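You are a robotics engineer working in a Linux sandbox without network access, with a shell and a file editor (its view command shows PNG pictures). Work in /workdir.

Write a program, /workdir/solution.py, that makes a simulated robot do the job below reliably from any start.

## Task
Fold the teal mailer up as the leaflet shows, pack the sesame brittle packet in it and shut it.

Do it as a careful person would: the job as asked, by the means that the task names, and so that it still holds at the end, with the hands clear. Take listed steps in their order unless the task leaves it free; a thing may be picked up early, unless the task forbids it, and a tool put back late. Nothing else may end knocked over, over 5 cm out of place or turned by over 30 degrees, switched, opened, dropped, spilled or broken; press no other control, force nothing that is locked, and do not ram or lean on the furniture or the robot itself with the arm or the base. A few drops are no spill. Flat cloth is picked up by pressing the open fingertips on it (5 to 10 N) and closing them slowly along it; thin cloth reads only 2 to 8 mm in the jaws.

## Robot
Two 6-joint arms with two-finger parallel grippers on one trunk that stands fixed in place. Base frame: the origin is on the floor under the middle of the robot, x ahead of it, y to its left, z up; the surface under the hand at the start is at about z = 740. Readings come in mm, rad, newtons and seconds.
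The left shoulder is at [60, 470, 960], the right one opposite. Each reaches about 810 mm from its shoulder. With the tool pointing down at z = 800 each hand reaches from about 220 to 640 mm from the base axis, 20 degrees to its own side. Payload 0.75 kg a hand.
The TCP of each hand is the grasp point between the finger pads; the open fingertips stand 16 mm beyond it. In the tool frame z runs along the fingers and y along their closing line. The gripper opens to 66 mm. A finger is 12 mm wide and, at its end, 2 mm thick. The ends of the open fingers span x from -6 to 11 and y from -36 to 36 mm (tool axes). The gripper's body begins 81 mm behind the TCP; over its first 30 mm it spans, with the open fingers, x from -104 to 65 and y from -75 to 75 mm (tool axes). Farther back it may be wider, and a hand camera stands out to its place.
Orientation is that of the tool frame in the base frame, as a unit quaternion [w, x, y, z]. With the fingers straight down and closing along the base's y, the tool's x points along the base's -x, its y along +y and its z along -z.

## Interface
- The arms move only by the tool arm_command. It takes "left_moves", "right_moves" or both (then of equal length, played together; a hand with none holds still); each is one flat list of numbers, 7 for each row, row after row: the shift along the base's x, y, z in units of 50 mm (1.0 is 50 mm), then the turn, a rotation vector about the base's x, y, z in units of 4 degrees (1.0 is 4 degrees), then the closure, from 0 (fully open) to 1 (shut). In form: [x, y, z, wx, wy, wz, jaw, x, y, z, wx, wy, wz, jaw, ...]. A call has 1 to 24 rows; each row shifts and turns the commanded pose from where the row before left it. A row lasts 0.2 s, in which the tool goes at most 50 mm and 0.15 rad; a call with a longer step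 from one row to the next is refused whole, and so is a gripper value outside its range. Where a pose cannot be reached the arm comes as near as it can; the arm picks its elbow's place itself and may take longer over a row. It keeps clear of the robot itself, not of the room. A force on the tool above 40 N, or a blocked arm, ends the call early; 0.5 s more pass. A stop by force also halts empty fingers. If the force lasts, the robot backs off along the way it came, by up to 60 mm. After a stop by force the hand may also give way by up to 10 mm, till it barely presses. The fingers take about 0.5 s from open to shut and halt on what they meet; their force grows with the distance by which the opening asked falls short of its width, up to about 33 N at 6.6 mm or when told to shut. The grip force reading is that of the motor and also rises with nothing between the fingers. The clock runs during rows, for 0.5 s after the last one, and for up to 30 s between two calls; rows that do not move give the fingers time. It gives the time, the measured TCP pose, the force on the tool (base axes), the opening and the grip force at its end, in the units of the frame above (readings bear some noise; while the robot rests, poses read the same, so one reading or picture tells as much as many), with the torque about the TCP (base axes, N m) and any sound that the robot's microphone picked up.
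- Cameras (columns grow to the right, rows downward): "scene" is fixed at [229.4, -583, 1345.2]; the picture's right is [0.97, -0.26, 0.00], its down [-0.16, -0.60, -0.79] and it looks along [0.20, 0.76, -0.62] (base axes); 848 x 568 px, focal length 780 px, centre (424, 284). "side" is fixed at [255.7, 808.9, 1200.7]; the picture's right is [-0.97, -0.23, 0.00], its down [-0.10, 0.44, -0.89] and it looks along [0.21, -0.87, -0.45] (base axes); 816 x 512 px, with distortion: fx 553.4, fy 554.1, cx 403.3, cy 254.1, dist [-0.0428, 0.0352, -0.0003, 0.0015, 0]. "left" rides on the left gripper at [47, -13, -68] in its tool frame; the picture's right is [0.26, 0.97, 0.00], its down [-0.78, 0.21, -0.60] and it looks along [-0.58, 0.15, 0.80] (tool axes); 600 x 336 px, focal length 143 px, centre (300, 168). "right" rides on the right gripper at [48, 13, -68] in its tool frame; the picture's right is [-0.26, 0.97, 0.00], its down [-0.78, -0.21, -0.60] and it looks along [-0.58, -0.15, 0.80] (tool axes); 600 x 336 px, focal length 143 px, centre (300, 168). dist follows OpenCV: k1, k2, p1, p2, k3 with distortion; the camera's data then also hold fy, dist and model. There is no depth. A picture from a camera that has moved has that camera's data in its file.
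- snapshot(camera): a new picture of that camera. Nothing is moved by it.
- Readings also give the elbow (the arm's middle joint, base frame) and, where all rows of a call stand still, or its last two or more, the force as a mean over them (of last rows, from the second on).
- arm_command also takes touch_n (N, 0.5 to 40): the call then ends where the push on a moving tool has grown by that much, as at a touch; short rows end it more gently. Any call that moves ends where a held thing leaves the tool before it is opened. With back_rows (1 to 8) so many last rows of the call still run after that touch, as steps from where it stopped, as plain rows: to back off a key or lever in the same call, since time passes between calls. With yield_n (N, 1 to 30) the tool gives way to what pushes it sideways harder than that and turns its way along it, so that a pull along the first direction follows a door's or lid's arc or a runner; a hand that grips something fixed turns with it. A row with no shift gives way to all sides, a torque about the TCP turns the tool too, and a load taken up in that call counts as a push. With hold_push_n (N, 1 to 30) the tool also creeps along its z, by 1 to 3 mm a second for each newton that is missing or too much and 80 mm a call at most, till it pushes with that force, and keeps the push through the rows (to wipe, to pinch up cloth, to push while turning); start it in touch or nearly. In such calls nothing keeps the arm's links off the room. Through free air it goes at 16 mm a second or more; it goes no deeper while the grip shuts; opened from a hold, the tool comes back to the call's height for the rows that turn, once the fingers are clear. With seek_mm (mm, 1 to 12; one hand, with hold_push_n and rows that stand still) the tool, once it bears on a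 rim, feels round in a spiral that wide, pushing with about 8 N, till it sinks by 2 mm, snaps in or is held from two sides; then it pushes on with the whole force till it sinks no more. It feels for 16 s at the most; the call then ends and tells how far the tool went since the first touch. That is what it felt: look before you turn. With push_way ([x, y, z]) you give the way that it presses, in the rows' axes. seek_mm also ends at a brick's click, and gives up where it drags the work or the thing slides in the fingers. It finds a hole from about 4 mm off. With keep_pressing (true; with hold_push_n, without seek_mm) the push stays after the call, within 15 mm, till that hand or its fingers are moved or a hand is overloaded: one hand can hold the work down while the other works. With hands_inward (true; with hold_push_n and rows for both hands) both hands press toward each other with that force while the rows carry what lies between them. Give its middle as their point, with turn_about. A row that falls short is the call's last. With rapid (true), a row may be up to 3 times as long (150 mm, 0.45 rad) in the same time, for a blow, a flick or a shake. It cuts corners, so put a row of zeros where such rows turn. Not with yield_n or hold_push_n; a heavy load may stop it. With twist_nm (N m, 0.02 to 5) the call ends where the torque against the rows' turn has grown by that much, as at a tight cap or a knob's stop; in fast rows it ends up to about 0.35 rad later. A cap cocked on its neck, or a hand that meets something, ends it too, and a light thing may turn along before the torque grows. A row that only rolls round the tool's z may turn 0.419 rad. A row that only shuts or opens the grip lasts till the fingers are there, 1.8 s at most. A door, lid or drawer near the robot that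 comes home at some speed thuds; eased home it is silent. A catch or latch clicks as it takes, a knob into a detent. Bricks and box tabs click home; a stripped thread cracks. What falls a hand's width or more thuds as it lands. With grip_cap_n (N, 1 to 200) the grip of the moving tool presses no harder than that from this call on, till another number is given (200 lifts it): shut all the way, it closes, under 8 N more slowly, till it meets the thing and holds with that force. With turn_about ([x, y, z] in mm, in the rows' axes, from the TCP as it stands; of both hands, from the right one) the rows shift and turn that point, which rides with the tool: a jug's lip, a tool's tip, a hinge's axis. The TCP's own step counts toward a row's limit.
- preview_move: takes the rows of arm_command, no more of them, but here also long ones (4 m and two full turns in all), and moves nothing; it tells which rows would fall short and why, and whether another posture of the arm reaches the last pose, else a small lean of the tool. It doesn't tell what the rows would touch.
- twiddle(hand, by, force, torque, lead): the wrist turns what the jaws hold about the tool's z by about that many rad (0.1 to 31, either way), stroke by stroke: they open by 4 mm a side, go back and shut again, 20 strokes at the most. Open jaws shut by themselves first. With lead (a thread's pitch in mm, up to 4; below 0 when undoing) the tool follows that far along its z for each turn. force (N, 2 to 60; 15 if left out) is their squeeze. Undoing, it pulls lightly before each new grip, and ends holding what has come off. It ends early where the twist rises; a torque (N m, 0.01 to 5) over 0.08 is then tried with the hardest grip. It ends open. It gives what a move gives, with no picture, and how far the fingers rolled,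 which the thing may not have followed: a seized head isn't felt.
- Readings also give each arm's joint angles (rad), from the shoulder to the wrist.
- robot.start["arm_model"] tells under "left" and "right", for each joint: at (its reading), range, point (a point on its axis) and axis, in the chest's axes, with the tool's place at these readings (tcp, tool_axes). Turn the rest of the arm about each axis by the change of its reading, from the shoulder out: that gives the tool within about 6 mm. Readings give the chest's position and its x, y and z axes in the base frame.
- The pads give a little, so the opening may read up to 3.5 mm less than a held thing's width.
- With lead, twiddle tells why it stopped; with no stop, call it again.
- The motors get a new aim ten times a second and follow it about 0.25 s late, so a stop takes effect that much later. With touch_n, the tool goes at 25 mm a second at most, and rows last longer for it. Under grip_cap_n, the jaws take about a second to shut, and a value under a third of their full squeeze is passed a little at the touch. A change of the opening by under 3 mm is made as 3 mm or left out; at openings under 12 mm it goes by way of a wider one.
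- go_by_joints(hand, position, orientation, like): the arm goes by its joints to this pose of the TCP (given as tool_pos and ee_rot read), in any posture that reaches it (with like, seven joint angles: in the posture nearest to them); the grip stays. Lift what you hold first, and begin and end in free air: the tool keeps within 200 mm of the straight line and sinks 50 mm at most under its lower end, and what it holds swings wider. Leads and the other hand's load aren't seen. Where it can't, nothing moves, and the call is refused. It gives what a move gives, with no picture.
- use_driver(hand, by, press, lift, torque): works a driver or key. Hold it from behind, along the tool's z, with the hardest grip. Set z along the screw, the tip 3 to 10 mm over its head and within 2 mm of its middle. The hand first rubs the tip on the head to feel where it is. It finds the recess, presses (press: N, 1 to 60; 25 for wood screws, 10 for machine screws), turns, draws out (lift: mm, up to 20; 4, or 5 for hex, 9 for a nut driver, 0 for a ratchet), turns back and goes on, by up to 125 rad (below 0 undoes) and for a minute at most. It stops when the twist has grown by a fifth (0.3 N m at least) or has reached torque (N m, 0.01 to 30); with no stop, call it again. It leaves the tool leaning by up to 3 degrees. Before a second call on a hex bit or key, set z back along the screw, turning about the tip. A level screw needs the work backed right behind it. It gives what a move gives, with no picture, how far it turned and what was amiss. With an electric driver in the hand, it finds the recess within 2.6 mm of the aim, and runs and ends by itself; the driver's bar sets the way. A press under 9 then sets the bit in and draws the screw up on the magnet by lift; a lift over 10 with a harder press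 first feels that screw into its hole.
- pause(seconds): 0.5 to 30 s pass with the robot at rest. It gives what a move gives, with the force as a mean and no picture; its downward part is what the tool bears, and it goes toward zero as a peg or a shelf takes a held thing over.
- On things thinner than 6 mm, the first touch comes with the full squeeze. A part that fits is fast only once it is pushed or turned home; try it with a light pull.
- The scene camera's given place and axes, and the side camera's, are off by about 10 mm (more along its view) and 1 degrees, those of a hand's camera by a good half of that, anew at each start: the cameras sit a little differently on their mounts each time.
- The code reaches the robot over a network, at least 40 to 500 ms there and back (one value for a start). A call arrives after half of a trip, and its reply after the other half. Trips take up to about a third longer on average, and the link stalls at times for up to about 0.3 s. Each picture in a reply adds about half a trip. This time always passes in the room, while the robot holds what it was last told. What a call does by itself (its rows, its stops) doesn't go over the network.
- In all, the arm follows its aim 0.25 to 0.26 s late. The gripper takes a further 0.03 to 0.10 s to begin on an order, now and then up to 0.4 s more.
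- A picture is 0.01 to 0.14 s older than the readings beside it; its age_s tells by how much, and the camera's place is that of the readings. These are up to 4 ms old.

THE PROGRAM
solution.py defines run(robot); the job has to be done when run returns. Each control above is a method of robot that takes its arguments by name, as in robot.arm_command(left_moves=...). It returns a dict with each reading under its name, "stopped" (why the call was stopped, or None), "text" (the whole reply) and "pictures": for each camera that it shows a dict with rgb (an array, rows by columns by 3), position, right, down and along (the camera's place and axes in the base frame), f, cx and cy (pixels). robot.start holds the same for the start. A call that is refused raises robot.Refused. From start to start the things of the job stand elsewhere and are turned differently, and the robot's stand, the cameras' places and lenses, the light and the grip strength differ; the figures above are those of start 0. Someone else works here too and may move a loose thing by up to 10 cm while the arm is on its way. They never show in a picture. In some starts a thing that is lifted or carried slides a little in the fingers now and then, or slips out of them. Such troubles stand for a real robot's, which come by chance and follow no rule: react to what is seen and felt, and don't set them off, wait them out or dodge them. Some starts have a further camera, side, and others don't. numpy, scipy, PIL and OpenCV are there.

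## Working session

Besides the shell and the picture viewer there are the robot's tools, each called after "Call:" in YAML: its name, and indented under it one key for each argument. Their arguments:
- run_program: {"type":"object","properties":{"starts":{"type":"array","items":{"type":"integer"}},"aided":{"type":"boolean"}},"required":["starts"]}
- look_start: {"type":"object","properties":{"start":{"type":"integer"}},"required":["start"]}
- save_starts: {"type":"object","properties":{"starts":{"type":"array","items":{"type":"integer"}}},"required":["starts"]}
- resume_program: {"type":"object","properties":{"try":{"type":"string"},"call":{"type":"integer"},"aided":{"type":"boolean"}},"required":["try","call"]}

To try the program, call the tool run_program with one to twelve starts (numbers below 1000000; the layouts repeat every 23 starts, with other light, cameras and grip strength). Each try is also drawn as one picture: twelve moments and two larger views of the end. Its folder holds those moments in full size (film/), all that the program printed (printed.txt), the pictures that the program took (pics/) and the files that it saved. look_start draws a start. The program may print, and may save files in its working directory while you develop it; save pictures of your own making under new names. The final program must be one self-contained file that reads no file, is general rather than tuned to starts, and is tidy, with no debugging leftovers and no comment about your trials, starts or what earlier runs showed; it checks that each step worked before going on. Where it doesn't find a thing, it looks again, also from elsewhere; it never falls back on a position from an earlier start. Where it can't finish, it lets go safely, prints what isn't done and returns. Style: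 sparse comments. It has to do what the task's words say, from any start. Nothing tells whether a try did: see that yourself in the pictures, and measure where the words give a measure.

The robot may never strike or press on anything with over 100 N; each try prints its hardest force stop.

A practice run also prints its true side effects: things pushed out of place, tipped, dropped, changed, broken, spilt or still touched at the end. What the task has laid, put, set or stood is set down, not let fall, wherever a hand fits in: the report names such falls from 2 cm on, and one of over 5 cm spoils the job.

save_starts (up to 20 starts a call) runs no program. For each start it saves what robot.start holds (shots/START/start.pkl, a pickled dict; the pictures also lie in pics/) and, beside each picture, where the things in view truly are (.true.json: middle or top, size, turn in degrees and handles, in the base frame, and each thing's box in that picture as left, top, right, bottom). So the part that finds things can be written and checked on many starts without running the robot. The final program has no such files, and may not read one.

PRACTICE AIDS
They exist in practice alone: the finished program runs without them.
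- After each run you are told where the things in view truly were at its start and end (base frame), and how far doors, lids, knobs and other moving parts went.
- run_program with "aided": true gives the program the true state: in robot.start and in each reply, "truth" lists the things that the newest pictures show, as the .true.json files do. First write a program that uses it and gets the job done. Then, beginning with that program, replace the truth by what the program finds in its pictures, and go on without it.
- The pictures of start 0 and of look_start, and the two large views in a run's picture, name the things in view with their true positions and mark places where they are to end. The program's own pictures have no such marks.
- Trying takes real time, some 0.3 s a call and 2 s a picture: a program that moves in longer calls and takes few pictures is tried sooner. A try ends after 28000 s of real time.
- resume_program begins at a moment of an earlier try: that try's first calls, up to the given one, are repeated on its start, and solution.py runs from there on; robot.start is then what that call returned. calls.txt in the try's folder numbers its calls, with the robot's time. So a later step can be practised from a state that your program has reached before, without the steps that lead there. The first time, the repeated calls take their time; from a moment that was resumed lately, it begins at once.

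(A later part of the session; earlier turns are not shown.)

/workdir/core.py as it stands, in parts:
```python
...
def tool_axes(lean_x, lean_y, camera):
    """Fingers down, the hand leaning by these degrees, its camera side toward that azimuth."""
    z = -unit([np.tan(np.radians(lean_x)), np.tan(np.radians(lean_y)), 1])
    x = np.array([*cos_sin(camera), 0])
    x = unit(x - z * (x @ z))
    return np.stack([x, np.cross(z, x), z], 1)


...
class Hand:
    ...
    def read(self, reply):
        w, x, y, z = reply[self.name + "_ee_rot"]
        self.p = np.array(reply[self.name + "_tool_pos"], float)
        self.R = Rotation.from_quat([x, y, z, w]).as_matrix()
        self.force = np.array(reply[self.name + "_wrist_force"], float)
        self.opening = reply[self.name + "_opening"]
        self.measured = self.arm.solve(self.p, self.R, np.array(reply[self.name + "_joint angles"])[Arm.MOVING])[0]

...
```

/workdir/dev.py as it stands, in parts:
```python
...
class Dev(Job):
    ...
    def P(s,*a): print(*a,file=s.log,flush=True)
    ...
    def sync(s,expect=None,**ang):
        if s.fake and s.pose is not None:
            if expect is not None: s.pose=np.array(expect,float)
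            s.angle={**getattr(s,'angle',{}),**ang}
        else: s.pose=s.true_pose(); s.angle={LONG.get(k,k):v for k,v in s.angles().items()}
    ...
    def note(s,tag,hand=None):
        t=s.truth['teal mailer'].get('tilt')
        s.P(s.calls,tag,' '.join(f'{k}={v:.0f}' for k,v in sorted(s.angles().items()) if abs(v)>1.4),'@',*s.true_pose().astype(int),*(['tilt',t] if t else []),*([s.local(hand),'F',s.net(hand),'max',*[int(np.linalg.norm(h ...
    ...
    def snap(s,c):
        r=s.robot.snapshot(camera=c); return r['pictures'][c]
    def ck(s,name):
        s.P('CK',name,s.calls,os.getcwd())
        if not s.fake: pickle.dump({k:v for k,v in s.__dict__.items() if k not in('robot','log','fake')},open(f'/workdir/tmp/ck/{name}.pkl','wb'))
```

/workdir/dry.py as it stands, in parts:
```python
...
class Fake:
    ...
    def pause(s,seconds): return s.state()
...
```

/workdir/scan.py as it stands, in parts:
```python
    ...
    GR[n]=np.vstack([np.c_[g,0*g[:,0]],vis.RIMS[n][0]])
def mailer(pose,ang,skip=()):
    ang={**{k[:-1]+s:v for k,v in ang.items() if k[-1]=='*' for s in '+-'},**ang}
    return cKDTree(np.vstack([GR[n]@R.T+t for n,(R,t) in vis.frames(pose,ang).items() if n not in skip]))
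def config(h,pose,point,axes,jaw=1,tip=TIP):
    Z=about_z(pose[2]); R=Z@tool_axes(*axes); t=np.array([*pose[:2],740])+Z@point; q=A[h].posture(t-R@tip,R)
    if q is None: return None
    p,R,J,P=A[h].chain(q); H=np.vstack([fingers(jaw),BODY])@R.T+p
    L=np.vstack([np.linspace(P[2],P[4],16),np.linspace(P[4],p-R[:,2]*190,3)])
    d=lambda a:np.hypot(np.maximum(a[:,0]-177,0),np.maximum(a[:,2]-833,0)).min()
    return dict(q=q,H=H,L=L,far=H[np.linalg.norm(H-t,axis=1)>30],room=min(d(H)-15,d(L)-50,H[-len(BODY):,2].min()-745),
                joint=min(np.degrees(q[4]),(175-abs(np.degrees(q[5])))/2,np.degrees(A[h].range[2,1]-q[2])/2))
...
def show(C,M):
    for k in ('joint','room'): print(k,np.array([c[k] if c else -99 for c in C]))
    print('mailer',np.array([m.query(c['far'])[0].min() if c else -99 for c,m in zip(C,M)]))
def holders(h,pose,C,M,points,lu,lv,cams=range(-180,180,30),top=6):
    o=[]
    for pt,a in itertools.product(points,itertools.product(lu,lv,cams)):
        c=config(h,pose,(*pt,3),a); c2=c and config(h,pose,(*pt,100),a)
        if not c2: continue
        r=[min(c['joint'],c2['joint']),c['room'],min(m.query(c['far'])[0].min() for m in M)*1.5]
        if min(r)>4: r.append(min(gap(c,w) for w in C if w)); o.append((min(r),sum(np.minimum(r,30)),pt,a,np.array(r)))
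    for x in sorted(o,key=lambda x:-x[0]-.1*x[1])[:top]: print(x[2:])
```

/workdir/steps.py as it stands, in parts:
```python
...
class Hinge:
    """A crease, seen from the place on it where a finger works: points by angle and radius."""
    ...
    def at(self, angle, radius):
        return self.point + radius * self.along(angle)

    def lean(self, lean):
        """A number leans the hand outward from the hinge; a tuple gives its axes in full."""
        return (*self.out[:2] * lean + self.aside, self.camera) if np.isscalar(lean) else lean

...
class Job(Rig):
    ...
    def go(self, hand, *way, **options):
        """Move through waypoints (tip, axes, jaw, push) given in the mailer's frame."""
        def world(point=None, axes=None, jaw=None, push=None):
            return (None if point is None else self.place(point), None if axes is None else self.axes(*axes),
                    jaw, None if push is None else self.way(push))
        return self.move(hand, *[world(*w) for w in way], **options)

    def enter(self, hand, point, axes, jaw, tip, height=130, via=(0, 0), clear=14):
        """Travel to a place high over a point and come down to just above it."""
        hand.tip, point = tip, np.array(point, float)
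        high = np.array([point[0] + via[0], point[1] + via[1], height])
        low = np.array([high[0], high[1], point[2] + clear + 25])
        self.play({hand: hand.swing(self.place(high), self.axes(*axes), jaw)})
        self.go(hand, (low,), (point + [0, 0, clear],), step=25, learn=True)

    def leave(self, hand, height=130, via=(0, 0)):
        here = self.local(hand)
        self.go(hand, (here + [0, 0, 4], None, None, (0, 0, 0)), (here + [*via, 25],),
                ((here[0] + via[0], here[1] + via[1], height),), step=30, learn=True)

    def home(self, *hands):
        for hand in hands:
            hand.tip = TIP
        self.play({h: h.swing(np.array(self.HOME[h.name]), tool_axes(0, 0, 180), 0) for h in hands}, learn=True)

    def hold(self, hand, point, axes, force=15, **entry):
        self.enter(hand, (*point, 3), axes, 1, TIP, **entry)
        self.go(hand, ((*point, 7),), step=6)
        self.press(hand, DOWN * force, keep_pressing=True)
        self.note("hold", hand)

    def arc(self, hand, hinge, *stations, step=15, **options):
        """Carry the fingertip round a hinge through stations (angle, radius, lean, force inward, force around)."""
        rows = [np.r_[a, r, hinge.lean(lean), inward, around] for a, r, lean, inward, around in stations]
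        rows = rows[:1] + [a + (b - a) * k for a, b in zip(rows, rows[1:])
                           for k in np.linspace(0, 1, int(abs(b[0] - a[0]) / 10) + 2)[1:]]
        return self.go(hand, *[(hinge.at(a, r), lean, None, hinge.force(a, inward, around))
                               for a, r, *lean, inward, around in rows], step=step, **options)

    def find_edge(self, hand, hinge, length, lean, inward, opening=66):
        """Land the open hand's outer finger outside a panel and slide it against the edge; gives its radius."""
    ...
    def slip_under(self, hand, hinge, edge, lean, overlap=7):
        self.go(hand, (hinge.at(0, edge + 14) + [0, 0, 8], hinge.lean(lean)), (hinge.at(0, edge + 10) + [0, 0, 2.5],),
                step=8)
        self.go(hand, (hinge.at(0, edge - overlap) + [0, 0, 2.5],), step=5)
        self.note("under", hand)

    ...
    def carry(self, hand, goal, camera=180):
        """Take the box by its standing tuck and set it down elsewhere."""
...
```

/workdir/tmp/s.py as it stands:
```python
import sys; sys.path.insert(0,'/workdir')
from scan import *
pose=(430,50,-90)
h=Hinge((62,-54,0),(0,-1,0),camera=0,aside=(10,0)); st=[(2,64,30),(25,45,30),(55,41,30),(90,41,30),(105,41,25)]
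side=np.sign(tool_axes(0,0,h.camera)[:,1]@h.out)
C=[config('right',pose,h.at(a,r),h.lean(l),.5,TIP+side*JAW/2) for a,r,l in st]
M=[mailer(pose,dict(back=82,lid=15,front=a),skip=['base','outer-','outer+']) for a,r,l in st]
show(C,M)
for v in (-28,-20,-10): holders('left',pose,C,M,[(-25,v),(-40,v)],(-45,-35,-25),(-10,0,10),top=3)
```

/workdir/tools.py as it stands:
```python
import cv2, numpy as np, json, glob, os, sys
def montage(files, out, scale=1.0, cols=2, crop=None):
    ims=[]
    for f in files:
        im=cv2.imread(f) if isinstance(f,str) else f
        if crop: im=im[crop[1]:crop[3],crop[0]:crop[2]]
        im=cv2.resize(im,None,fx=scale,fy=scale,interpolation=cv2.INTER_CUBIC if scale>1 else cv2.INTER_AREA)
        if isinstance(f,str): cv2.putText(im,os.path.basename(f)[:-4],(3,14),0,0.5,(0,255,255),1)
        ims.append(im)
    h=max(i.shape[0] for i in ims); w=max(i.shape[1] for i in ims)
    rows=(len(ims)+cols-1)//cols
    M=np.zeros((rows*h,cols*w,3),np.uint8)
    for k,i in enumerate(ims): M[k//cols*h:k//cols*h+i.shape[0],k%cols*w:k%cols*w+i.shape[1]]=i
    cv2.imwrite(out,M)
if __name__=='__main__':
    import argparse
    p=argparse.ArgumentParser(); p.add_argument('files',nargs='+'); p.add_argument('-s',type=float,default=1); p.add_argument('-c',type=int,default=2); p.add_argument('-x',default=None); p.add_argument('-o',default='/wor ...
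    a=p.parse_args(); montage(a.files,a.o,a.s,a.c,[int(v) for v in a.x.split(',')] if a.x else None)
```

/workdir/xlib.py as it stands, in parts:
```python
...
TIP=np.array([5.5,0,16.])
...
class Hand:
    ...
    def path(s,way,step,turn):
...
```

```bash
cd /workdir; sed -i 's/if min(r)>4: r.append/if min(r)>-1: r.append/' scan.py; python3 tmp/s.py
```

```text
joint [35. 36. 37. 38. 39.]
room [ 4. 28. 49. 74. 87.]
mailer [16. 19. 13. 17. 19.]
((-25, -28), (-25, 0, -30), array([34., 40.,  3., 15.]))
((-25, -28), (-35, 10, -120), array([43., 30.,  3., 13.]))
((-40, -28), (-35, 10, -90), array([43., 29.,  3., 18.]))
((-25, -20), (-25, 0, -60), array([35., 50.,  4., 15.]))
((-40, -20), (-25, 0, -30), array([34., 40.,  3., 23.]))
((-40, -20), (-25, 0, -60), array([35., 50.,  3., 17.]))
((-40, -10), (-35, -10, -60), array([23., 29.,  3., 23.]))
((-25, -10), (-35, 0, -60), array([34., 29.,  2., 27.]))
((-40, -10), (-35, 0, -120), array([34., 28.,  3., 23.]))
```

```bash
cd /workdir; python3 - <<'E'
s=open('scan.py').read()
s=s.replace("    return dict(q=q,","    l=(H-[*pose[:2],740])@Z; k=(np.abs(l[:,0])<np.interp(l[:,2],[0,53,55,77,101,137,153,206,207],[133,133,77,105,119,119,75,70,0]))\n    return dict(q=q,vmax=l[k,1].max() if k.any() else -99,")
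s=s.replace("for k in ('joint','room')","for k in ('joint','room','vmax')").replace("for m in M)*1.5]","for m in M)*1.5,65-c['vmax']]")
s=s.replace("def mailer(pose,ang,skip=()):","FLAT=['base','outer-','outer+','top-','top+','inner-','inner+']; BACK=['back','lid','tuck','wing-','wing+','bear-','bear+']\ndef mailer(pose,ang,skip=()):")
open('scan.py','w').write(s)
s=open('tmp/s.py').read().replace("skip=['base','outer-','outer+']","skip=FLAT+BACK").replace("(-10,0,10),top=3","(-15,-5,5),top=3")
open('tmp/s.py','w').write(s)
E
python3 tmp/s.py
```

```text
joint [35. 36. 37. 38. 39.]
room [ 4. 28. 49. 74. 87.]
vmax [-84. -62. -47. -23.  -1.]
mailer [16. 19. 13. 17. 19.]
((-40, -28), (-45, -5, -60), array([33.,  7.,  2., 34., 33.]))
((-40, -28), (-25, -5, -30), array([27., 43.,  2., 16., 17.]))
((-40, -28), (-45, -15, -30), array([27.,  3.,  2., 31., 39.]))
((-40, -20), (-45, -5, -60), array([34.,  7.,  3., 26., 36.]))
((-25, -20), (-25, -5, 0), array([28., 37.,  2., 16., 14.]))
((-40, -20), (-35, -15, -30), array([17., 25.,  2., 24., 23.]))
((-25, -10), (-25, -15, 0), array([16., 32.,  3., 21., 17.]))
((-40, -10), (-45, -15, -60), array([28.,  7.,  2., 29., 34.]))
((-40, -10), (-45, -15, 60), array([24.,  3.,  3., 31., 33.]))
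```

```bash
cd /workdir; cat > tmp/s.py <<'E'
import sys; sys.path.insert(0,'/workdir')
from scan import *
pose=(435,50,-90)
def test(u,aside,st,pts,lu,lv):
    h=Hinge((u,-54,0),(0,-1,0),camera=0,aside=(aside,0))
    side=np.sign(tool_axes(0,0,h.camera)[:,1]@h.out)
    C=[config('right',pose,h.at(a,r),h.lean(l),.5,TIP+side*JAW/2) for a,r,l in st]
    M=[mailer(pose,dict(back=82,lid=15,front=a),skip=FLAT+BACK) for a,r,l in st]
    show(C,M); holders('left',pose,C,M,pts,lu,lv,range(-180,180,20),top=4)
test(22,22,[(2,64,30),(25,45,30),(55,41,30),(85,41,30)],[(-15,-20),(-30,-20)],(-45,-35,-25),(-10,0,10))
test(-20,22,[(45,41,30),(90,41,30),(115,41,25),(135,41,25)],[(-60,15),(-75,15),(-60,25)],(-55,-45,-35),(-15,-5,5))
test(22,22,[(45,41,30),(90,41,30),(115,41,25),(130,41,25)],[(-20,15),(-35,15),(-20,25)],(-55,-45,-35),(-15,-5,5))
E
python3 tmp/s.py
```

```text
joint [24. 25. 26. 27.]
room [ 8. 33. 54. 73.]
vmax [-80. -56. -39. -21.]
mailer [15. 17. 11. 15.]
((-30, -20), (-45, 10, 80), array([ 7., 13., 13., 11., 39.]))
((-30, -20), (-35, 0, 60), array([ 8., 29.,  3., 18., 21.]))
((-30, -20), (-35, 0, 40), array([17., 21.,  3., 21., 24.]))
((-30, -20), (-35, -10, -40), array([22., 27.,  2., 19., 21.]))
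joint [32. 33. 35. 35.]
room [47. 73. 71. 63.]
vmax [-45. -16.  12.  24.]
mailer [15. 19. 22. 21.]
((-75, 15), (-45, -5, -80), array([38., 12., 10.,  7., 28.]))
((-75, 15), (-45, -15, -80), array([32., 10.,  6., 20., 20.]))
((-75, 15), (-45, -15, -100), array([31.,  8.,  4., 25., 21.]))
((-60, 15), (-45, -5, -80), array([37., 12.,  5.,  7., 23.]))
joint [26. 27. 28. 28.]
room [47. 73. 71. 65.]
vmax [-45. -18.  12.  21.]
mailer [12. 16. 20. 21.]
((-35, 15), (-35, -15, 40), array([19.,  8.,  3.,  6., 12.]))
((-35, 15), (-45, -15, 60), array([21.,  3.,  2.,  2., 28.]))
((-35, 15), (-35, -15, 100), array([ 5., 27.,  2.,  4.,  8.]))
((-35, 15), (-45, -15, 80), array([13.,  5.,  2.,  2., 23.]))
```

```bash
cd /workdir; sed -i "s/,65-c\['vmax'\]\]/,65-c['vmax'] if lid else 99]/; s/top=6):/top=6,lid=True):/" scan.py; cat > tmp/s.py <<'E'
import sys; sys.path.insert(0,'/workdir')
from scan import *
pose=(378,42,-38)
def test(u,aside,cam,st,pts,lu,lv):
    h=Hinge((u,-54,0),(0,-1,0),camera=cam,aside=(aside,0))
    side=np.sign(tool_axes(0,0,h.camera)[:,1]@h.out)
    C=[config('right',pose,h.at(a,r),h.lean(l),.5,TIP+side*JAW/2) for a,r,l in st]
    M=[mailer(pose,dict(front=a),skip=FLAT+BACK) for a,r,l in st]
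    show(C,M); holders('left',pose,C,M,pts,lu,lv,range(-180,180,30),top=4,lid=False)
st=[(2,64,22),(25,45,22),(55,41,22),(90,41,22),(115,41,20),(140,41,15)]
test(30,22,180,st,[(0,-20),(10,-20),(0,-10)],(-25,-15,-5),(25,35,45))
test(30,22,0,st,[(0,-20)],(-25,-15,-5),(25,35,45))
E
python3 tmp/s.py
```

```text
joint [30. 34. 37. 41. 45. 54.]
room [41. 58. 72. 80. 76. 67.]
vmax [-62. -39. -21.  -2.  23.  46.]
mailer [11.  9.  3.  8. 12. 14.]
((0, -10), (-25, 45, 30), array([ 6.,  6.,  6., 99.,  7.]))
((0, -10), (-25, 45, -180), array([42.,  4., 14., 99.,  3.]))
((0, -10), (-25, 35, -90), array([33.,  6., 16., 99.,  2.]))
((0, -10), (-25, 45, -150), array([42.,  6., 12., 99.,  1.]))
joint [17. 21. 24. 26. 28. 32.]
room [37. 54. 68. 76. 73. 64.]
vmax [-63. -40. -23.  -2.  22.  45.]
mailer [11. 17. 11. 14. 19. 22.]
((0, -20), (-25, 45, -180), array([42.,  4.,  3., 99., -3.]))
((0, -20), (-25, 35, -150), array([32., 23.,  8., 99., -5.]))
((0, -20), (-25, 35, -120), array([32., 18.,  4., 99., -4.]))
((0, -20), (-15, 25, -60), array([33., 32.,  3., 99., -6.]))
```

```bash
cd /workdir; sed -i '/^st=/,$d' tmp/s.py; cat >> tmp/s.py <<'E'
st=[(2,64,24),(25,45,24),(55,41,24),(90,41,24),(115,41,24),(132,41,24)]
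test(35,22,180,st,[(-10,-20),(-10,-10)],(-35,-25,-15),(15,25,35))
test(35,22,0,st,[(-10,-20),(-10,-10)],(-35,-25,-15),(15,25,35))
E
python3 tmp/s.py
```

```text
joint [29. 32. 35. 38. 40. 41.]
room [40. 57. 72. 79. 75. 68.]
vmax [-66. -43. -25.  -7.  11.  26.]
mailer [12.  9.  3.  8. 13. 15.]
((-10, -10), (-25, 35, -150), array([32., 23., 12., 99., 15.]))
((-10, -10), (-25, 25, -90), array([22., 28., 17., 99., 12.]))
((-10, -10), (-25, 35, -120), array([32., 18., 15., 99., 12.]))
((-10, -10), (-35, 35, -120), array([27., 10., 14., 99., 25.]))
joint [14. 19. 22. 24. 25. 26.]
room [36. 53. 68. 75. 71. 65.]
vmax [-67. -44. -27.  -7.  11.  24.]
mailer [12. 17. 11. 14. 20. 21.]
((-10, -10), (-25, 35, -180), array([32., 20., 13., 99., 15.]))
((-10, -10), (-35, 25, -90), array([16., 17., 11., 99., 18.]))
((-10, -10), (-35, 35, -120), array([27., 10., 14., 99., 22.]))
((-10, -10), (-35, 35, -180), array([27.,  9., 10., 99., 25.]))
```

```bash
cd /workdir; cat > solution.py <<'E'
import sys; sys.path.insert(0,'/workdir')
from dev import *
def run(robot):
    j=Dev(robot,'e'); L,R=j.hands; e=149.9+53; z=-.6
    j.leave(L,height=100); j.go(R,((60,-140,120),))
    j.hold(L,(-10,-12),(-30,35,-130),15,height=80); j.sync()
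    h=Hinge((35,-54,0),(0,-1,0),camera=180,aside=(22,0))
    r=j.find_edge(R,h,46,24,4,opening=33); j.P('r',r)
    j.arc(R,h,(10,r,24,5,3),(30,min(r+3,45),24,5,7),(55,41,24,1,8)); j.note('55',R)
    j.arc(R,h,(65,41,24,0,8),(90,42,24,0,8)); j.note('90',R)
    j.arc(R,h,(100,43,24,0,8),(115,44,24,2,8),(132,42,24,3,8)); j.note('132',R); j.ck('g')
    j.leave(L,height=80,via=(-15,25)); j.note('alone',R)
    j.arc(R,h,(140,42,24,2,8),(155,42,20,0,8)); j.note('155',R)
    j.arc(R,h,(165,42,20,0,8)); j.note('165',R)
    j.arc(R,h,(155,42,20,0,0),(80,45,20,0,0),(70,80,20,0,0)); j.note('free',R)
    j.go(R,((120,-90,110),)); j.snap('scene'); j.sync(); j.note('rest')
    j.hold(R,(128,-5),(38,-20,-90),15,height=100); j.sync(); j.ck('h')
    h=Hinge((-15,54,z),(0,1,0),camera=180); j.enter(L,h.at(0,e+14),h.lean(32),0,TIP+JAW*np.sign(tool_axes(0,0,180)[1,1])); j.slip_under(L,h,e,32)
    j.arc(L,h,(10,e-10,32,0,1.8),(60,e-12,32,0,1.8)); j.note('60',L)
    j.arc(L,h,(70,e-12,32,0,1.8),(148,e-12,32,0,1.8)); j.note('148',L)
    j.arc(L,h,(135,e-12,32,0,0),(75,e-12,32,0,0),(72,e+25,32,0,0)); j.note('back',L); j.ck('i')
    h=Hinge((20,54,z),(0,1,0),camera=180); L.tip=TIP
    j.go(L,(h.at(55,e+25),h.lean(50),1),(h.at(50,95),))
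    j.arc(L,h,(60,92,50,0,0),(90,92,50,0,3),(125,92,40,1,4)); j.note('125',L)
    j.arc(L,h,(135,90,40,1,4),(147,90,35,0,4)); j.note('147',L)
    j.arc(L,h,(155,88,35,0,10)); j.note('155',L)
    j.arc(L,h,(158,88,35,0,14)); j.note('158',L)
    j.arc(L,h,(150,88,35,0,0),(80,92,50,0,0),(60,110,50,0,0)); j.note('free',L)
    j.leave(R,via=(20,-30)); j.snap('scene'); j.sync(back=82,lid=15,tuck=0); j.note('rest'); j.ck('j')
E
python3 dry.py 19 2>&1 | tail
```

```text
call 95 line [25] {'hands': -3.04}
call 96 line [26] {'hands': -3.01}
call 97 line [27] {'hands': -3.36}
call 98 line [28] {'hands': -4.62}
dry ok 100
```

```bash
cd /workdir; sed -i 's/h=Hinge((20,54,z),(0,1,0),camera=180)/h=Hinge((20,54,z),(0,1,0),camera=180,aside=(-18,0))/' solution.py; python3 dry.py 19 2>&1 | tail
```

```text
dry ok 100
```

Call:
resume_program:
  try: "runs/031_start19"
  call: 59
  aided: true

```text
start 19: the program crashed; ended at 162 s after 21 calls; force stops 0; side effects: none; picture: runs/032_start19/film.png
truly, at the start (base frame, mm): teal mailer middle [420.0, -13.0, 741.0], turned 4.0 degrees; sesame brittle packet middle [466.0, -183.0, 753.0], turned -156.0 degrees; teal mailer inside top [420.0, -9.0, 743.0], turned 4.0 degrees; pleated sleeve middle [505.0, -400.0, 782.0], turned 90.0 degrees; carbon cartridge middle [395.0, -365.0, 776.0], turned 90.0 degrees; teal mailer left lid wing middle [315.0, 141.0, 741.0], turned to 0.0 degrees (shut 90.0, open 0.0); teal mailer left back ear middle [309.0, 59.0, 741.0], turned to 0.0 degrees (shut 90.0, open 0.0); teal mailer lid middle [409.0, 146.0, 741.0], turned to -0.0 degrees (shut 90.0, open 0.0); teal mailer back wall middle [414.0, 67.0, 741.0], turned to -0.0 degrees (shut 90.0, open 0.0); teal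 mailer tuck flap middle [404.0, 221.0, 741.0], turned to -0.0 degrees (shut 90.0, open 0.0); teal mailer left outer wall middle [308.0, -21.0, 741.0], turned to -0.0 degrees (shut 90.0, open 0.0); teal mailer left wall top middle [278.0, -23.0, 741.0], turned to 0.0 degrees (shut 90.0, open 0.0); teal mailer left inner wall middle [249.0, -25.0, 741.0], turned to 0.0 degrees (shut 90.0, open 0.0); teal mailer right lid wing middle [502.0, 154.0, 741.0], turned to 0.0 degrees (shut 90.0, open 0.0); teal mailer right back ear middle [520.0, 73.0, 741.0], turned to 0.0 degrees (shut 90.0, open 0.0); filter lever middle [286.0, -360.0, 749.0], turned -120.0 degrees
truly, at the end (base frame, mm): teal mailer middle [386.0, 65.0, 742.0], turned -34.0 degrees; sesame brittle packet middle [466.0, -183.0, 753.0], turned -156.0 degrees; teal mailer inside top [388.0, 68.0, 743.0], turned -34.0 degrees; teal mailer front wall middle [353.0, 17.0, 767.0], turned to 81.3 degrees (shut 90.0, open 0.0); teal mailer right front ear middle [440.0, -44.0, 766.0], turned to -3.0 degrees (shut 90.0, open 0.0); teal mailer back wall middle [431.0, 131.0, 742.0], turned to -0.0 degrees (shut 90.0, open 0.0); teal mailer left front ear middle [265.0, 76.0, 766.0], turned to -3.0 degrees (shut 90.0, open 0.0); teal mailer left outer wall middle [293.0, 128.0, 742.0], turned to 0.4 degrees (shut 90.0, open 0.0); teal mailer left back ear middle [343.0, 190.0, 742.0], turned to 0.6 degrees (shut 90.0, open 0.0); teal mailer left wall top middle [268.0, 145.0, 742.0], turned to -0.0 degrees (shut 90.0, open 0.0); teal mailer right outer wall middle [479.0, 1.0, 742.0], turned to 0.4 degrees (shut 90.0, open 0.0); teal mailer right wall top middle [503.0, -16.0, 742.0], turned to -0.1 degrees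 (shut 90.0, open 0.0); teal mailer right inner wall middle [527.0, -32.0, 742.0], turned to -0.0 degrees (shut 90.0, open 0.0); teal mailer left inner wall middle [244.0, 162.0, 742.0], turned to -0.0 degrees (shut 90.0, open 0.0); teal mailer right back ear middle [518.0, 70.0, 742.0], turned to 0.2 degrees (shut 90.0, open 0.0); teal mailer lid middle [475.0, 195.0, 751.0], turned to 10.9 degrees (shut 90.0, open 0.0)
truly, parts that move: teal mailer left lid wing turns from 90 (shut) to 0 (open) degrees: 0 at the start, 0 to 0.2 on the way, 0.2 at the end; teal mailer left back ear turns from 90 (shut) to 0 (open) degrees: 0 at the start, 0 to 0.6 on the way, 0.6 at the end; teal mailer lid turns from 90 (shut) to 0 (open) degrees: -0 at the start, -0 to 32.9 on the way, 10.9 at the end; teal mailer back wall turns from 90 (shut) to 0 (open) degrees: -0 at the start, -0.2 to 13 on the way, -0 at the end; teal mailer tuck flap turns from 90 (shut) to 0 (open) degrees: -0 at the start, -0 to 9.4 on the way, 1.4 at the end; teal mailer left outer wall turns from 90 (shut) to 0 (open) degrees: -0 at the start, -0 to 2.6 on the way, 0.4 at the end; teal mailer left wall top turns from 90 (shut) to 0 (open) degrees: 0 at the start, 0 to 0 on the way, -0 at the end; teal mailer left inner wall turns from 90 (shut) to 0 (open) degrees: 0 at the start, 0 to 0 on the way, -0 at the end
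Traceback (most recent call last):
  File "solution.py", line 17, in run
    j.hold(R,(128,-5),(38,-20,-90),15,height=100); j.sync(); j.ck('h')
    ~~~~~~^^^^^^^^^^^^^^^^^^^^^^^^^^^^^^^^^^^^^^^
  File "/workdir/steps.py", line 71, in hold
    self.enter(hand, (*point, 3), axes, 1, TIP, **entry)
    ~~~~~~~~~~^^^^^^^^^^^^^^^^^^^^^^^^^^^^^^^^^^^^^^^^^^
  File "/workdir/steps.py", line 57, in enter
    self.play({hand: hand.swing(self.place(high), self.axes(*axes), jaw)})
                     ~~~~~~~~~~^^^^^^^^^^^^^^^^^^^^^^^^^^^^^^^^^^^^^^^^^
  File "/workdir/core.py", line 165, in swing
    raise Trouble(f"the {self.name} arm cannot reach {np.round(tip)}")
core.Trouble: the right arm cannot reach [489. -11. 840.]
```

```bash
cd /workdir; ./lg
```

```text
65 hold F=25 lid=12 @ 374 39 -37 [ -9.9 -11.1   0.8] F [ 3 -2 15] max 15 6
69 landed F=24 lid=12 @ 374 39 -37 [  35.3 -109.9    3. ] F [-1 -3  8] max 20 8
71 edge F=24 lid=12 @ 374 39 -37 [ 34.8 -98.5   3.3] F [ -1 -17  13] max 18 20
r 44.51856180937553
72 55 F=66 lid=12 @ 374 39 -37 [ 36.3 -72.1  39.9] F [ -1 -16  -1] max 19 15
73 90 F=97 lid=12 @ 374 39 -37 [ 36.2 -50.2  44.4] F [ -1 -18   1] max 19 17
74 132 F=137 fe+=-4 fe-=-4 lid=12 @ 374 39 -37 [ 35.8 -25.8  31.9] F [  0 -17  10] max 18 19
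CK g 74 /workdir/runs/032_start19
75 alone F=137 fe+=-4 fe-=-4 lid=12 @ 374 44 -37 [ 33.2 -25.4  29.6] F [  0 -11   7] max 9 13
76 155 F=141 fe+=-7 fe-=-7 lid=11 @ 379 54 -35 [ 32.1 -10.5  27.4] F [ -1 -16  16] max 8 22
77 165 F=144 fe+=-14 fe-=-14 lid=11 @ 382 58 -36 [31.8 -5.8 25.3] F [  0 -17  20] max 7 26
78 free F=81 fe+=-3 fe-=-3 lid=11 @ 386 65 -34 [ 32.5 -79.2  76.2] F [ 2 13 -4] max 6 13
80 rest F=81 fe+=-3 fe-=-3 lid=11 @ 386 65 -34
```

```bash
cd /workdir; cat > solution.py <<'E'
import sys; sys.path.insert(0,'/workdir')
from dev import *
def run(robot):
    j=Dev(robot,'g'); L,R=j.hands; e=149.9+53; z=-.6
    h=Hinge((35,-54,3),(0,-1,0),camera=180,aside=(22,0))
    j.arc(R,h,(136,42,24,3,10)); j.note('136',R)
    j.robot.pause(seconds=15); j.note('waited',R)
    j.arc(R,h,(130,42,24,0,0),(75,45,24,0,0),(65,80,24,0,0)); j.note('free',R)
    j.leave(L,height=80,via=(-15,25))
    j.go(R,((120,-90,110),)); j.snap('scene'); j.sync(); j.note('rest')
    j.hold(R,(128,-5),(38,-20,-90),13,height=90); j.sync(); j.ck('h')
    h=Hinge((-15,54,z),(0,1,0),camera=180); j.enter(L,h.at(0,e+14),h.lean(32),0,TIP+JAW*np.sign(tool_axes(0,0,180)[1,1])); j.slip_under(L,h,e,32)
    j.arc(L,h,(10,e-10,32,0,1.8),(60,e-12,32,0,1.8)); j.note('60',L)
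    j.arc(L,h,(70,e-12,32,0,1.8),(130,e-12,32,0,1.8)); j.note('130',L)
    j.arc(L,h,(140,e-12,32,0,1.8),(148,e-12,32,0,1.8)); j.note('148',L)
    j.arc(L,h,(153,e-12,32,0,1.8)); j.note('153',L)
    j.arc(L,h,(135,e-12,32,0,0),(75,e-12,32,0,0)); j.note('back',L); j.ck('i')
    j.arc(L,h,(72,e-55,35,0,0),(100,e-55,35,0,2.4),(145,e-55,35,0,2.4)); j.note('145',L)
    j.arc(L,h,(150,e-55,35,0,2.4)); j.note('150',L)
    j.arc(L,h,(154,e-55,35,0,2.4)); j.note('154',L)
    j.arc(L,h,(145,e-55,35,0,0),(80,e-40,15,0,0),(78,e+40,10,0,0)); j.note('back',L)
    j.leave(R,via=(20,-30)); j.snap('scene'); j.sync(back=78,lid=15,tuck=0); j.note('rest')
    j.home(R); j.carry(L,np.array([420,50,-90.])); j.home(L); j.snap('scene'); j.sync(); j.note('moved'); j.ck('j')
E
python3 dry.py 19 2>&1 | tail
```

```text
dry ok 109
```

Call:
resume_program:
  try: "runs/032_start19"
  call: 74
  aided: true

```text
start 19: the program ran to its end; ended at 246 s after 35 calls; force stops 0; side effects: none; picture: runs/033_start19/film.png
truly, at the start (base frame, mm): teal mailer middle [420.0, -13.0, 741.0], turned 4.0 degrees; sesame brittle packet middle [466.0, -183.0, 753.0], turned -156.0 degrees; teal mailer inside top [420.0, -9.0, 743.0], turned 4.0 degrees; pleated sleeve middle [505.0, -400.0, 782.0], turned 90.0 degrees; carbon cartridge middle [395.0, -365.0, 776.0], turned 90.0 degrees; teal mailer left lid wing middle [315.0, 141.0, 741.0], turned to 0.0 degrees (shut 90.0, open 0.0); teal mailer left back ear middle [309.0, 59.0, 741.0], turned to 0.0 degrees (shut 90.0, open 0.0); teal mailer lid middle [409.0, 146.0, 741.0], turned to -0.0 degrees (shut 90.0, open 0.0); teal mailer back wall middle [414.0, 67.0, 741.0], turned to -0.0 degrees (shut 90.0, open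 0.0); teal mailer tuck flap middle [404.0, 221.0, 741.0], turned to -0.0 degrees (shut 90.0, open 0.0); teal mailer left outer wall middle [308.0, -21.0, 741.0], turned to -0.0 degrees (shut 90.0, open 0.0); teal mailer left wall top middle [278.0, -23.0, 741.0], turned to 0.0 degrees (shut 90.0, open 0.0); teal mailer left inner wall middle [249.0, -25.0, 741.0], turned to 0.0 degrees (shut 90.0, open 0.0); teal mailer right lid wing middle [502.0, 154.0, 741.0], turned to 0.0 degrees (shut 90.0, open 0.0); teal mailer right back ear middle [520.0, 73.0, 741.0], turned to 0.0 degrees (shut 90.0, open 0.0); filter lever middle [286.0, -360.0, 749.0], turned -120.0 degrees
truly, at the end (base frame, mm): teal mailer middle [424.0, 47.0, 742.0], turned -91.0 degrees; sesame brittle packet middle [466.0, -183.0, 753.0], turned -156.0 degrees; teal mailer inside top [428.0, 47.0, 743.0], turned -91.0 degrees; teal mailer left lid wing middle [493.0, 139.0, 846.0], turned to 0.2 degrees (shut 90.0, open 0.0); teal mailer left front ear middle [367.0, 154.0, 766.0], turned to -8.6 degrees (shut 90.0, open 0.0); carbon cartridge middle [395.0, -365.0, 776.0], turned 90.0 degrees; holder bar middle [385.0, 371.0, 750.0], turned -180.0 degrees; teal mailer left inner wall middle [428.0, 219.0, 743.0], turned to 0.0 degrees (shut 90.0, open 0.0); teal mailer tuck flap middle [490.0, 46.0, 921.0], turned to 0.8 degrees (shut 90.0, open 0.0); filter lever middle [286.0, -360.0, 749.0], turned -120.0 degrees; teal mailer left wall top middle [427.0, 190.0, 742.0], turned to 0.1 degrees (shut 90.0, open 0.0); teal mailer right lid wing middle [488.0, -48.0, 846.0], turned to 0.1 degrees (shut 90.0, open 0.0); teal mailer right front ear middle [362.0, -57.0, 766.0], turned to -8.6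 degrees (shut 90.0, open 0.0); teal mailer right inner wall middle [420.0, -124.0, 742.0], turned to -0.0 degrees (shut 90.0, open 0.0); teal mailer left outer wall middle [427.0, 160.0, 742.0], turned to 0.9 degrees (shut 90.0, open 0.0); holder bar middle [385.0, 423.0, 750.0], turned -180.0 degrees
truly, parts that move: teal mailer left lid wing turns from 90 (shut) to 0 (open) degrees: 0 at the start, 0 to 0.2 on the way, 0.2 at the end; teal mailer left back ear turns from 90 (shut) to 0 (open) degrees: 0 at the start, -1.3 to 0.3 on the way, -1.3 at the end; teal mailer lid turns from 90 (shut) to 0 (open) degrees: -0 at the start, -0 to 33 on the way, 14.6 at the end; teal mailer back wall turns from 90 (shut) to 0 (open) degrees: -0 at the start, -0 to 136.2 on the way, 75.8 at the end; teal mailer tuck flap turns from 90 (shut) to 0 (open) degrees: -0 at the start, -0 to 3.4 on the way, 0.8 at the end; teal mailer left outer wall turns from 90 (shut) to 0 (open) degrees: -0 at the start, -0 to 1.6 on the way, 0.9 at the end; teal mailer left wall top turns from 90 (shut) to 0 (open) degrees: 0 at the start, 0 to 0.1 on the way, 0.1 at the end; teal mailer left inner wall turns from 90 (shut) to 0 (open) degrees: 0 at the start, 0 to 0 on the way, 0 at the end
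```

```bash
cd /workdir; ./lg
```

```text
75 136 F=141 fe+=-11 fe-=-11 lid=12 @ 374 39 -37 [ 36.2 -24.3  29.9] F [  1 -16  13] max 19 20
76 waited F=144 fe+=-21 fe-=-21 lid=12 @ 374 40 -37 [ 36.2 -24.3  29.9] F [  1 -16  13] max 19 20
77 free F=86 fe+=-9 fe-=-9 lid=12 @ 374 40 -37 [ 34.1 -86.6  73.2] F [ 0 10 -5] max 20 10
80 rest F=86 fe+=-9 fe-=-9 lid=12 @ 372 43 -37
84 hold F=86 fe+=-9 fe-=-9 lid=12 @ 372 43 -37 [127.9  -2.3   4. ] F [ 7 13 16] max 6 21
CK h 84 /workdir/runs/033_start19
88 under F=86 fe+=-9 fe-=-9 lid=12 @ 372 43 -37 [-14.6 249.6   2.1] F [14  5 -5] max 16 17
89 60 B=35 F=86 T=3 fe+=-9 fe-=-9 lid=33 @ 372 43 -37 tilt 1 [-13.8 148.8 164.8] F [ 0  1 -7] max 6 16
90 130 B=107 F=86 T=3 fe+=-9 fe-=-9 lid=32 @ 372 43 -37 [-11.7 -69.7 144.2] F [-13   4   1] max 13 16
91 148 B=125 F=86 T=3 fe+=-9 fe-=-9 lid=31 @ 372 43 -37 [ -11.6 -107.9   99.2] F [-12   4   2] max 12 16
92 153 B=132 F=86 T=3 fe+=-9 fe-=-9 lid=30 @ 372 43 -37 [ -11.6 -116.9   84.4] F [-11   5   2] max 12 16
93 back B=67 F=86 T=2 fe+=-9 fe-=-9 lid=16 @ 372 43 -37 [-13.6 103.6 182. ] F [ 2 -1  3] max 3 16
CK i 93 /workdir/runs/033_start19
94 145 B=131 F=86 fe+=-9 fe-=-9 lid=23 @ 372 43 -37 [-11.8 -67.   82.2] F [-11   3   3] max 11 15
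95 150 B=135 F=86 fe+=-9 fe-=-9 lid=26 @ 372 43 -37 [-11.9 -73.3  71.2] F [-11   4   3] max 12 16
96 154 B=136 F=86 be+=-2 fe+=-9 fe-=-9 lid=30 @ 372 43 -37 [-11.7 -77.4  61.6] F [-11   4   3] max 12 16
97 back B=76 F=86 fe+=-9 fe-=-9 lid=16 @ 372 43 -37 [-13.2 104.9 236.8] F [ 1  1 -5] max 5 15
99 rest B=76 F=86 fe+=-9 fe-=-9 lid=16 @ 372 42 -37
103 gripped B=72 F=86 T=2 fe+=-9 fe-=-9 lid=20 @ 372 42 -38 [ -0.1  63.7 173.1] F [ 7 -3  6] max 9 8
105 carried B=69 F=85 fe+=-9 fe-=-9 lid=14 @ 424 45 -91 tilt 9 [ -0.4  63.1 194.4] F [-11 -13  -3] max 17 6
109 moved B=76 F=85 fe+=-9 fe-=-9 lid=15 @ 424 47 -91
CK j 109 /workdir/runs/033_start19
```

```bash
cd /workdir; cat > tmp/s.py <<'E'
import sys; sys.path.insert(0,'/workdir')
from scan import *
pose=(420,50,-90)
def ear(name,v,st,others):
    h=Hinge((82.4,v,28),(1,0,0),(0,-np.sign(v),0))
    C=[config('right',pose,h.at(a,r),l) for a,r,l in st]
    M=[mailer(pose,{'back':78,'lid':14,'front':84,**others},skip=FLAT+[name]) for a,r,l in st]
    show(C,M); return C
C=ear('fear+',-57,[(a,38,(25,0,180)) for a in (-35,0,45,90,120,150)],{})
C+=ear('bear+',61,[(-35,42,(48,0,180)),(0,40,(48,-10,180)),(45,38,(40,-22,180)),(90,38,(30,-25,180)),(120,38,(25,-28,180)),(150,38,(22,-34,180))],{'fear+':88})
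M=[mailer(pose,{'back':78,'lid':14,'front':84,'fear-':88,'bear-':88},skip=FLAT)]
holders('left',pose,C,M,[(-15,0),(-30,0),(-15,10)],(-35,-25,-15),(-15,-5,5),range(-180,180,30),top=5)
E
python3 tmp/s.py
```

```text
joint [29. 31. 33. 30. 29. 27.]
room [65. 65. 65. 65. 65. 65.]
vmax [-49. -27.  -0.  56.  51.  37.]
mailer [34. 41. 18.  6. 11.  2.]
joint [ 46.  36.  17. -99.  10. -99.]
room [  7.   3.  20. -99.  51. -99.]
vmax [ 99.  69.  42. -99.  55. -99.]
mailer [ 13.  18.  27. -99.   7. -99.]
((-30, 0), (-15, -15, -30), array([25., 59.,  4.,  7., 12.]))
((-30, 0), (-25, -15, 0), array([15., 32.,  3., 11., 32.]))
((-30, 0), (-25, -15, -30), array([16., 43.,  3.,  6., 27.]))
((-30, 0), (-25, -15, 90), array([ 8., 43.,  3., 25., 19.]))
((-15, 0), (-25, -15, -30), array([17., 43.,  3.,  6., 14.]))
```

```bash
cd /workdir; ls runs/033_start19/film runs/033_start19/pics; python3 tools.py $(ls runs/033_start19/film/*.png | sed -n '3p;6p;9p;11p') -s 0.9 -c 2
```

```text
runs/033_start19/film:
00_117s.png
01_124s.png
02_131s.png
03_146s.png
04_169s.png
05_176s.png
06_188s.png
07_202s.png
08_214s.png
09_238s.png
10_246s.png
11_246s.png

runs/033_start19/pics:
108_scene.json
108_scene.png
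130_scene.json
130_scene.png
141_scene.json
141_scene.png
```

View /workdir/tmp/m.png

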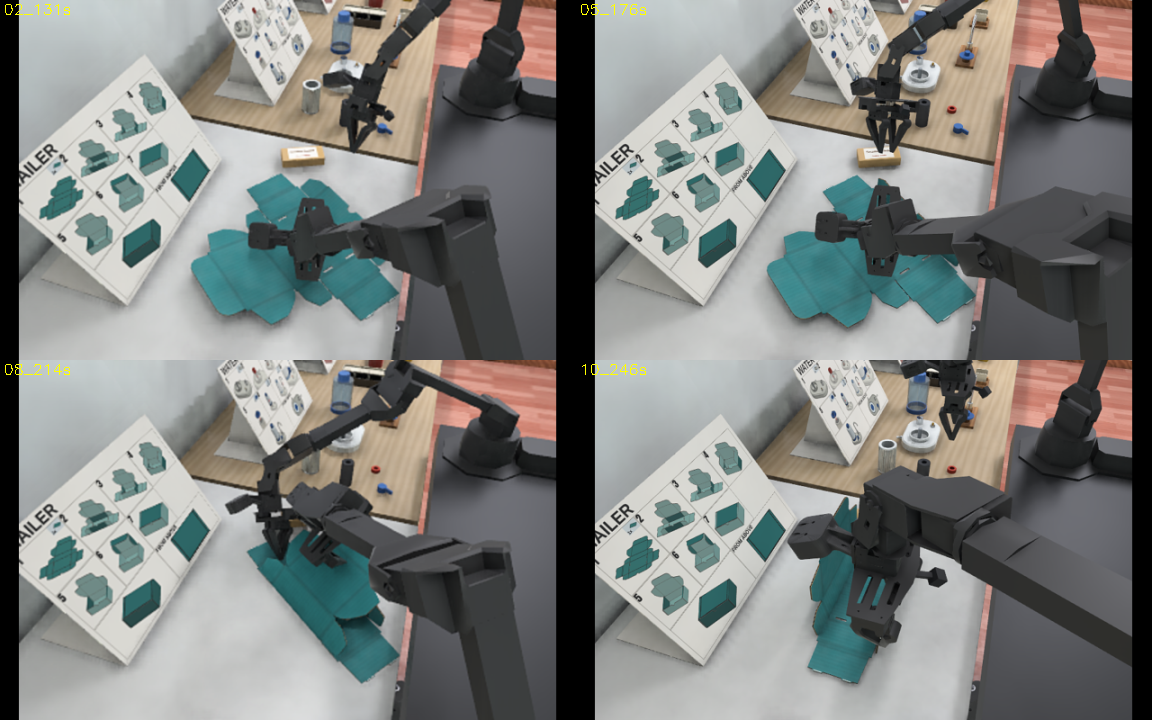

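```bash
cd /workdir; cat > tmp/s.py <<'E'
import sys; sys.path.insert(0,'/workdir')
from scan import *
pose=(425,35,-90); ang={'back':78,'lid':14,'front':84}
for s,hand,other in ((1,'right','left'),(-1,'left','right')):
    k='+' if s>0 else '-'; cam=180 if s>0 else 0
    def ear(name,v,st,others,jaw):
        h=Hinge((s*82.4,v,28),(s,0,0),(0,-np.sign(v),0))
        C=[config(hand,pose,h.at(a,r),(s*l[0],l[1],cam),jaw,TIP+s*JAW*(1-jaw)) for a,r,l in st]
        M=[mailer(pose,{**ang,**others},skip=FLAT+[name]) for a,r,l in st]
        show(C,M); return C
    C=ear('bear'+k,61,[(-20,45,(30,-12)),(10,42,(28,-14)),(45,38,(20,-17)),(90,38,(14,-20)),(120,38,(14,-22)),(150,38,(14,-24))],{},.2)
    C+=ear('fear'+k,-57,[(a,38,(20,-8)) for a in (-35,0,45,90,120,150)],{'bear'+k:88},1)
    M=[mailer(pose,{**ang,**({'fear+':88,'bear+':88} if s<0 else {})},skip=FLAT)]
    holders(other,pose,C,M,[(-s*30,0),(-s*30,-10),(-s*40,-5)],[-s*a for a in (35,25,15)],(-15,-5),range(-180,180,30),top=4)
E
python3 tmp/s.py
```

```text
joint [26. 21. 21. 12. 10.  9.]
room [41. 44. 60. 68. 64. 60.]
vmax [83. 60. 50. 37. 41. 52.]
mailer [ 2. 20.  5.  1.  2.  1.]
joint [23. 25. 27. 25. 23. 22.]
room [69. 72. 72. 72. 72. 72.]
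vmax [-30. -38.  19.  42.  38.  25.]
mailer [32. 38. 27. 17. 12.  2.]
((-30, -10), (-25, -5, 0), array([29., 37.,  7.,  7.,  7.]))
((-30, -10), (-25, -5, 90), array([ 7., 51., 10., 22.,  8.]))
((-40, -5), (-25, -5, 90), array([ 6., 51., 17., 17., 17.]))
((-30, 0), (-25, -5, 90), array([ 7., 51., 16., 12.,  8.]))
joint [27. 21. 16. 15. 11. 10.]
room [41. 44. 60. 68. 64. 60.]
vmax [83. 60. 50. 37. 41. 52.]
mailer [ 1. 20.  5.  2.  1.  1.]
joint [19. 21. 25. 27. 27. 27.]
room [69. 72. 72. 72. 72. 72.]
vmax [-30. -38.  19.  42.  38.  25.]
mailer [32. 38. 27. 17. 12.  2.]
((40, -5), (25, -15, 60), array([22., 48.,  4., 23.,  9.]))
((30, 0), (35, -15, 60), array([14., 29.,  4., 16., 21.]))
((40, -5), (25, -15, 90), array([20., 43.,  3., 30., 16.]))
((40, -5), (35, -15, 60), array([12., 29.,  3., 21., 31.]))
```

```bash
cd /workdir; cat > tmp/s.py <<'E'
import sys; sys.path.insert(0,'/workdir')
from scan import *
ang={'back':78,'lid':14,'front':84}
for s,hand,other,pose in ((1,'right','left',(430,70,-90)),(-1,'left','right',(435,10,-90))):
    k='+' if s>0 else '-'; cam=180 if s>0 else 0
    def ear(name,v,st,others,jaw):
        h=Hinge((s*82.4,v,26),(s,0,0),(0,-np.sign(v),0))
        C=[config(hand,pose,h.at(a,r),(s*l[0],l[1],cam),jaw,TIP+s*JAW*(1-jaw)) for a,r,l in st]
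        M=[mailer(pose,{**ang,**others},skip=FLAT+[name]) for a,r,l in st]
        show(C,M); print('q5',np.degrees([c['q'][4] if c else 0 for c in C])); return C
    C=ear('bear'+k,60,[(-25,45,(45,0)),(10,42,(45,0)),(45,42,(45,-5)),(75,44,(40,-11)),(90,44,(32,-16)),(100,44,(20,-21)),(120,40,(10,-26)),(150,38,(5,-30))],{},1)
    C+=ear('fear'+k,-57,[(a,38,(20,-8)) for a in (-35,0,45,90,120,150)],{'bear'+k:88},1)
    M=[mailer(pose,{**ang,**({'fear+':88,'bear+':88} if s<0 else {})},skip=FLAT)]
    holders(other,pose,C,M,[(-s*50,0),(-s*40,-5)] if s>0 else [(30,0),(40,0)],[-s*a for a in (45,35,25)],(-15,-5),range(-180,180,30),top=4)
E
python3 tmp/s.py
```

```text
joint [45. 42. 35. 25. 20. 16.  8.  6.]
room [12. 12. 10. 20. 38. 63. 69. 65.]
vmax [90. 64. 43. 33. 63. 54. 53. 59.]
mailer [15. 15. 11. 13.  1.  7.  9.  3.]
q5 [45. 42. 35. 25. 20. 27. 41. 49.]
joint [22. 24. 24. 23. 21. 20.]
room [70. 70. 70. 70. 70. 70.]
vmax [-19. -38.  30.  42.  38.  25.]
mailer [32. 37. 27. 17. 10.  1.]
q5 [26. 28. 32. 36. 37. 38.]
((-40, -5), (-45, -5, 90), array([ 9., 12., 12., 15., 45.]))
((-50, 0), (-45, -5, 90), array([ 9., 12., 10., 10., 55.]))
((-50, 0), (-45, -15, 90), array([14.,  7.,  7., 20., 51.]))
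((-40, -5), (-45, -5, 60), array([20.,  6.,  7., 16., 42.]))
joint [47. 44. 39. 29. 19. 18.  8.  4.]
room [12. 12. 10. 20. 38. 63. 69. 65.]
vmax [90. 64. 43. 33. 63. 54. 53. 59.]
mailer [15. 15. 11. 13.  1.  7.  9.  3.]
q5 [48. 46. 39. 29. 19. 18. 29. 36.]
joint [21. 23. 27. 29. 28. 26.]
room [70. 70. 70. 70. 70. 70.]
vmax [-19. -38.  30.  42.  38.  25.]
mailer [32. 37. 27. 17. 10.  1.]
q5 [21. 23. 27. 29. 30. 30.]
((30, 0), (35, -15, 60), array([10., 29.,  4., 16.,  5.]))
((40, 0), (35, -5, 60), array([10., 31.,  3.,  4., 17.]))
((40, 0), (45, -15, 120), array([17.,  3.,  2., 21., 41.]))
((40, 0), (25, -15, 90), array([16., 43.,  2., 25.,  2.]))
```

```bash
cd /workdir; sed -i 's/c=config(h,pose,(\*pt,3),a); c2=c and config(h,pose,(\*pt,100),a)/c=config(h,pose,(*pt,3)[:3],a); c2=c and config(h,pose,(*pt[:2],100),a)/' scan.py; cat > tmp/s.py <<'E'
import sys; sys.path.insert(0,'/workdir')
from scan import *
ang={'back':78,'lid':14,'front':84}
for s,hand,other,pose in ((1,'right','left',(425,40,-90)),(-1,'left','right',(425,40,-90))):
    k='+' if s>0 else '-'
    def ear(name,v,st,others,jaw):
        h=Hinge((s*82.4,v,26),(s,0,0),(0,-np.sign(v),0))
        C=[config(hand,pose,h.at(a,r),(s*l[0],l[1],-90-s*(90-l[2])),jaw,TIP+s*JAW*(1-jaw)) for a,r,l in st]
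        M=[mailer(pose,{**ang,**others},skip=FLAT+[name]) for a,r,l in st]
        show(C,M); print('q5',np.degrees([c['q'][4] if c else 0 for c in C])); return C
    C=ear('bear'+k,60,[(-25,45,(45,0,0)),(10,42,(45,0,0)),(45,42,(45,-5,0)),(80,45,(40,-11,0)),(90,45,(30,-18,0)),(100,45,(20,-21,0)),(120,40,(15,-26,5)),(150,38,(12,-30,10))],{},1)
    C+=ear('fear'+k,-57,[(a,38,(20,-8,0)) for a in (-35,0,45,90,120,150)],{'bear'+k:88},1)
    M=[mailer(pose,{**ang,**({'fear+':88,'bear+':88} if s<0 else {})},skip=FLAT+['front'])]
    holders(other,pose,C,M,[(-s*45,-56,32),(-s*55,-56,32)],[-s*a for a in (35,25,15)],(0,),(0,180),top=4)
E
python3 tmp/s.py
```

```text
joint [45. 43. 36. 25. 16. 17. 11. 10.]
room [12. 12. 10. 20. 42. 63. 65. 62.]
vmax [90. 64. 43. 33. 57. 53. 56. 65.]
mailer [15. 15. 11. 10.  5.  8.  5.  2.]
q5 [45. 43. 36. 25. 16. 23. 28. 34.]
joint [23. 25. 27. 25. 23. 21.]
room [68. 70. 70. 70. 70. 70.]
vmax [-19. -38.  30.  42.  38.  25.]
mailer [32. 37. 27. 17. 10.  1.]
q5 [23. 25. 29. 32. 33. 33.]
((-45, -56, 32), (-25, 0, 180), array([33., 69., 21., 46., 13.]))
((-45, -56, 32), (-35, 0, 180), array([30., 53., 12., 46., 33.]))
((-55, -56, 32), (-25, 0, 180), array([32., 69.,  9., 46., 22.]))
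((-45, -56, 32), (-15, 0, 0), array([23., 92., 15., 46., 10.]))
joint [44. 41. 37. 29. 15. 14. 11.  7.]
room [12. 12. 10. 20. 42. 63. 65. 62.]
vmax [90. 64. 43. 33. 57. 53. 56. 65.]
mailer [15. 15. 11. 10.  5.  8.  5.  2.]
q5 [49. 46. 40. 29. 15. 14. 18. 23.]
joint [19. 21. 24. 26. 27. 26.]
room [68. 70. 70. 70. 70. 70.]
vmax [-19. -38.  30.  42.  38.  25.]
mailer [32. 37. 27. 17. 10.  1.]
q5 [19. 21. 24. 26. 27. 26.]
((45, -56, 32), (25, 0, 0), array([38., 69., 20., 46., 13.]))
((45, -56, 32), (35, 0, 0), array([30., 53., 10., 46., 33.]))
((55, -56, 32), (25, 0, 0), array([37., 69.,  8., 46., 22.]))
((45, -56, 32), (15, 0, 180), array([19., 92., 13., 46., 10.]))
```

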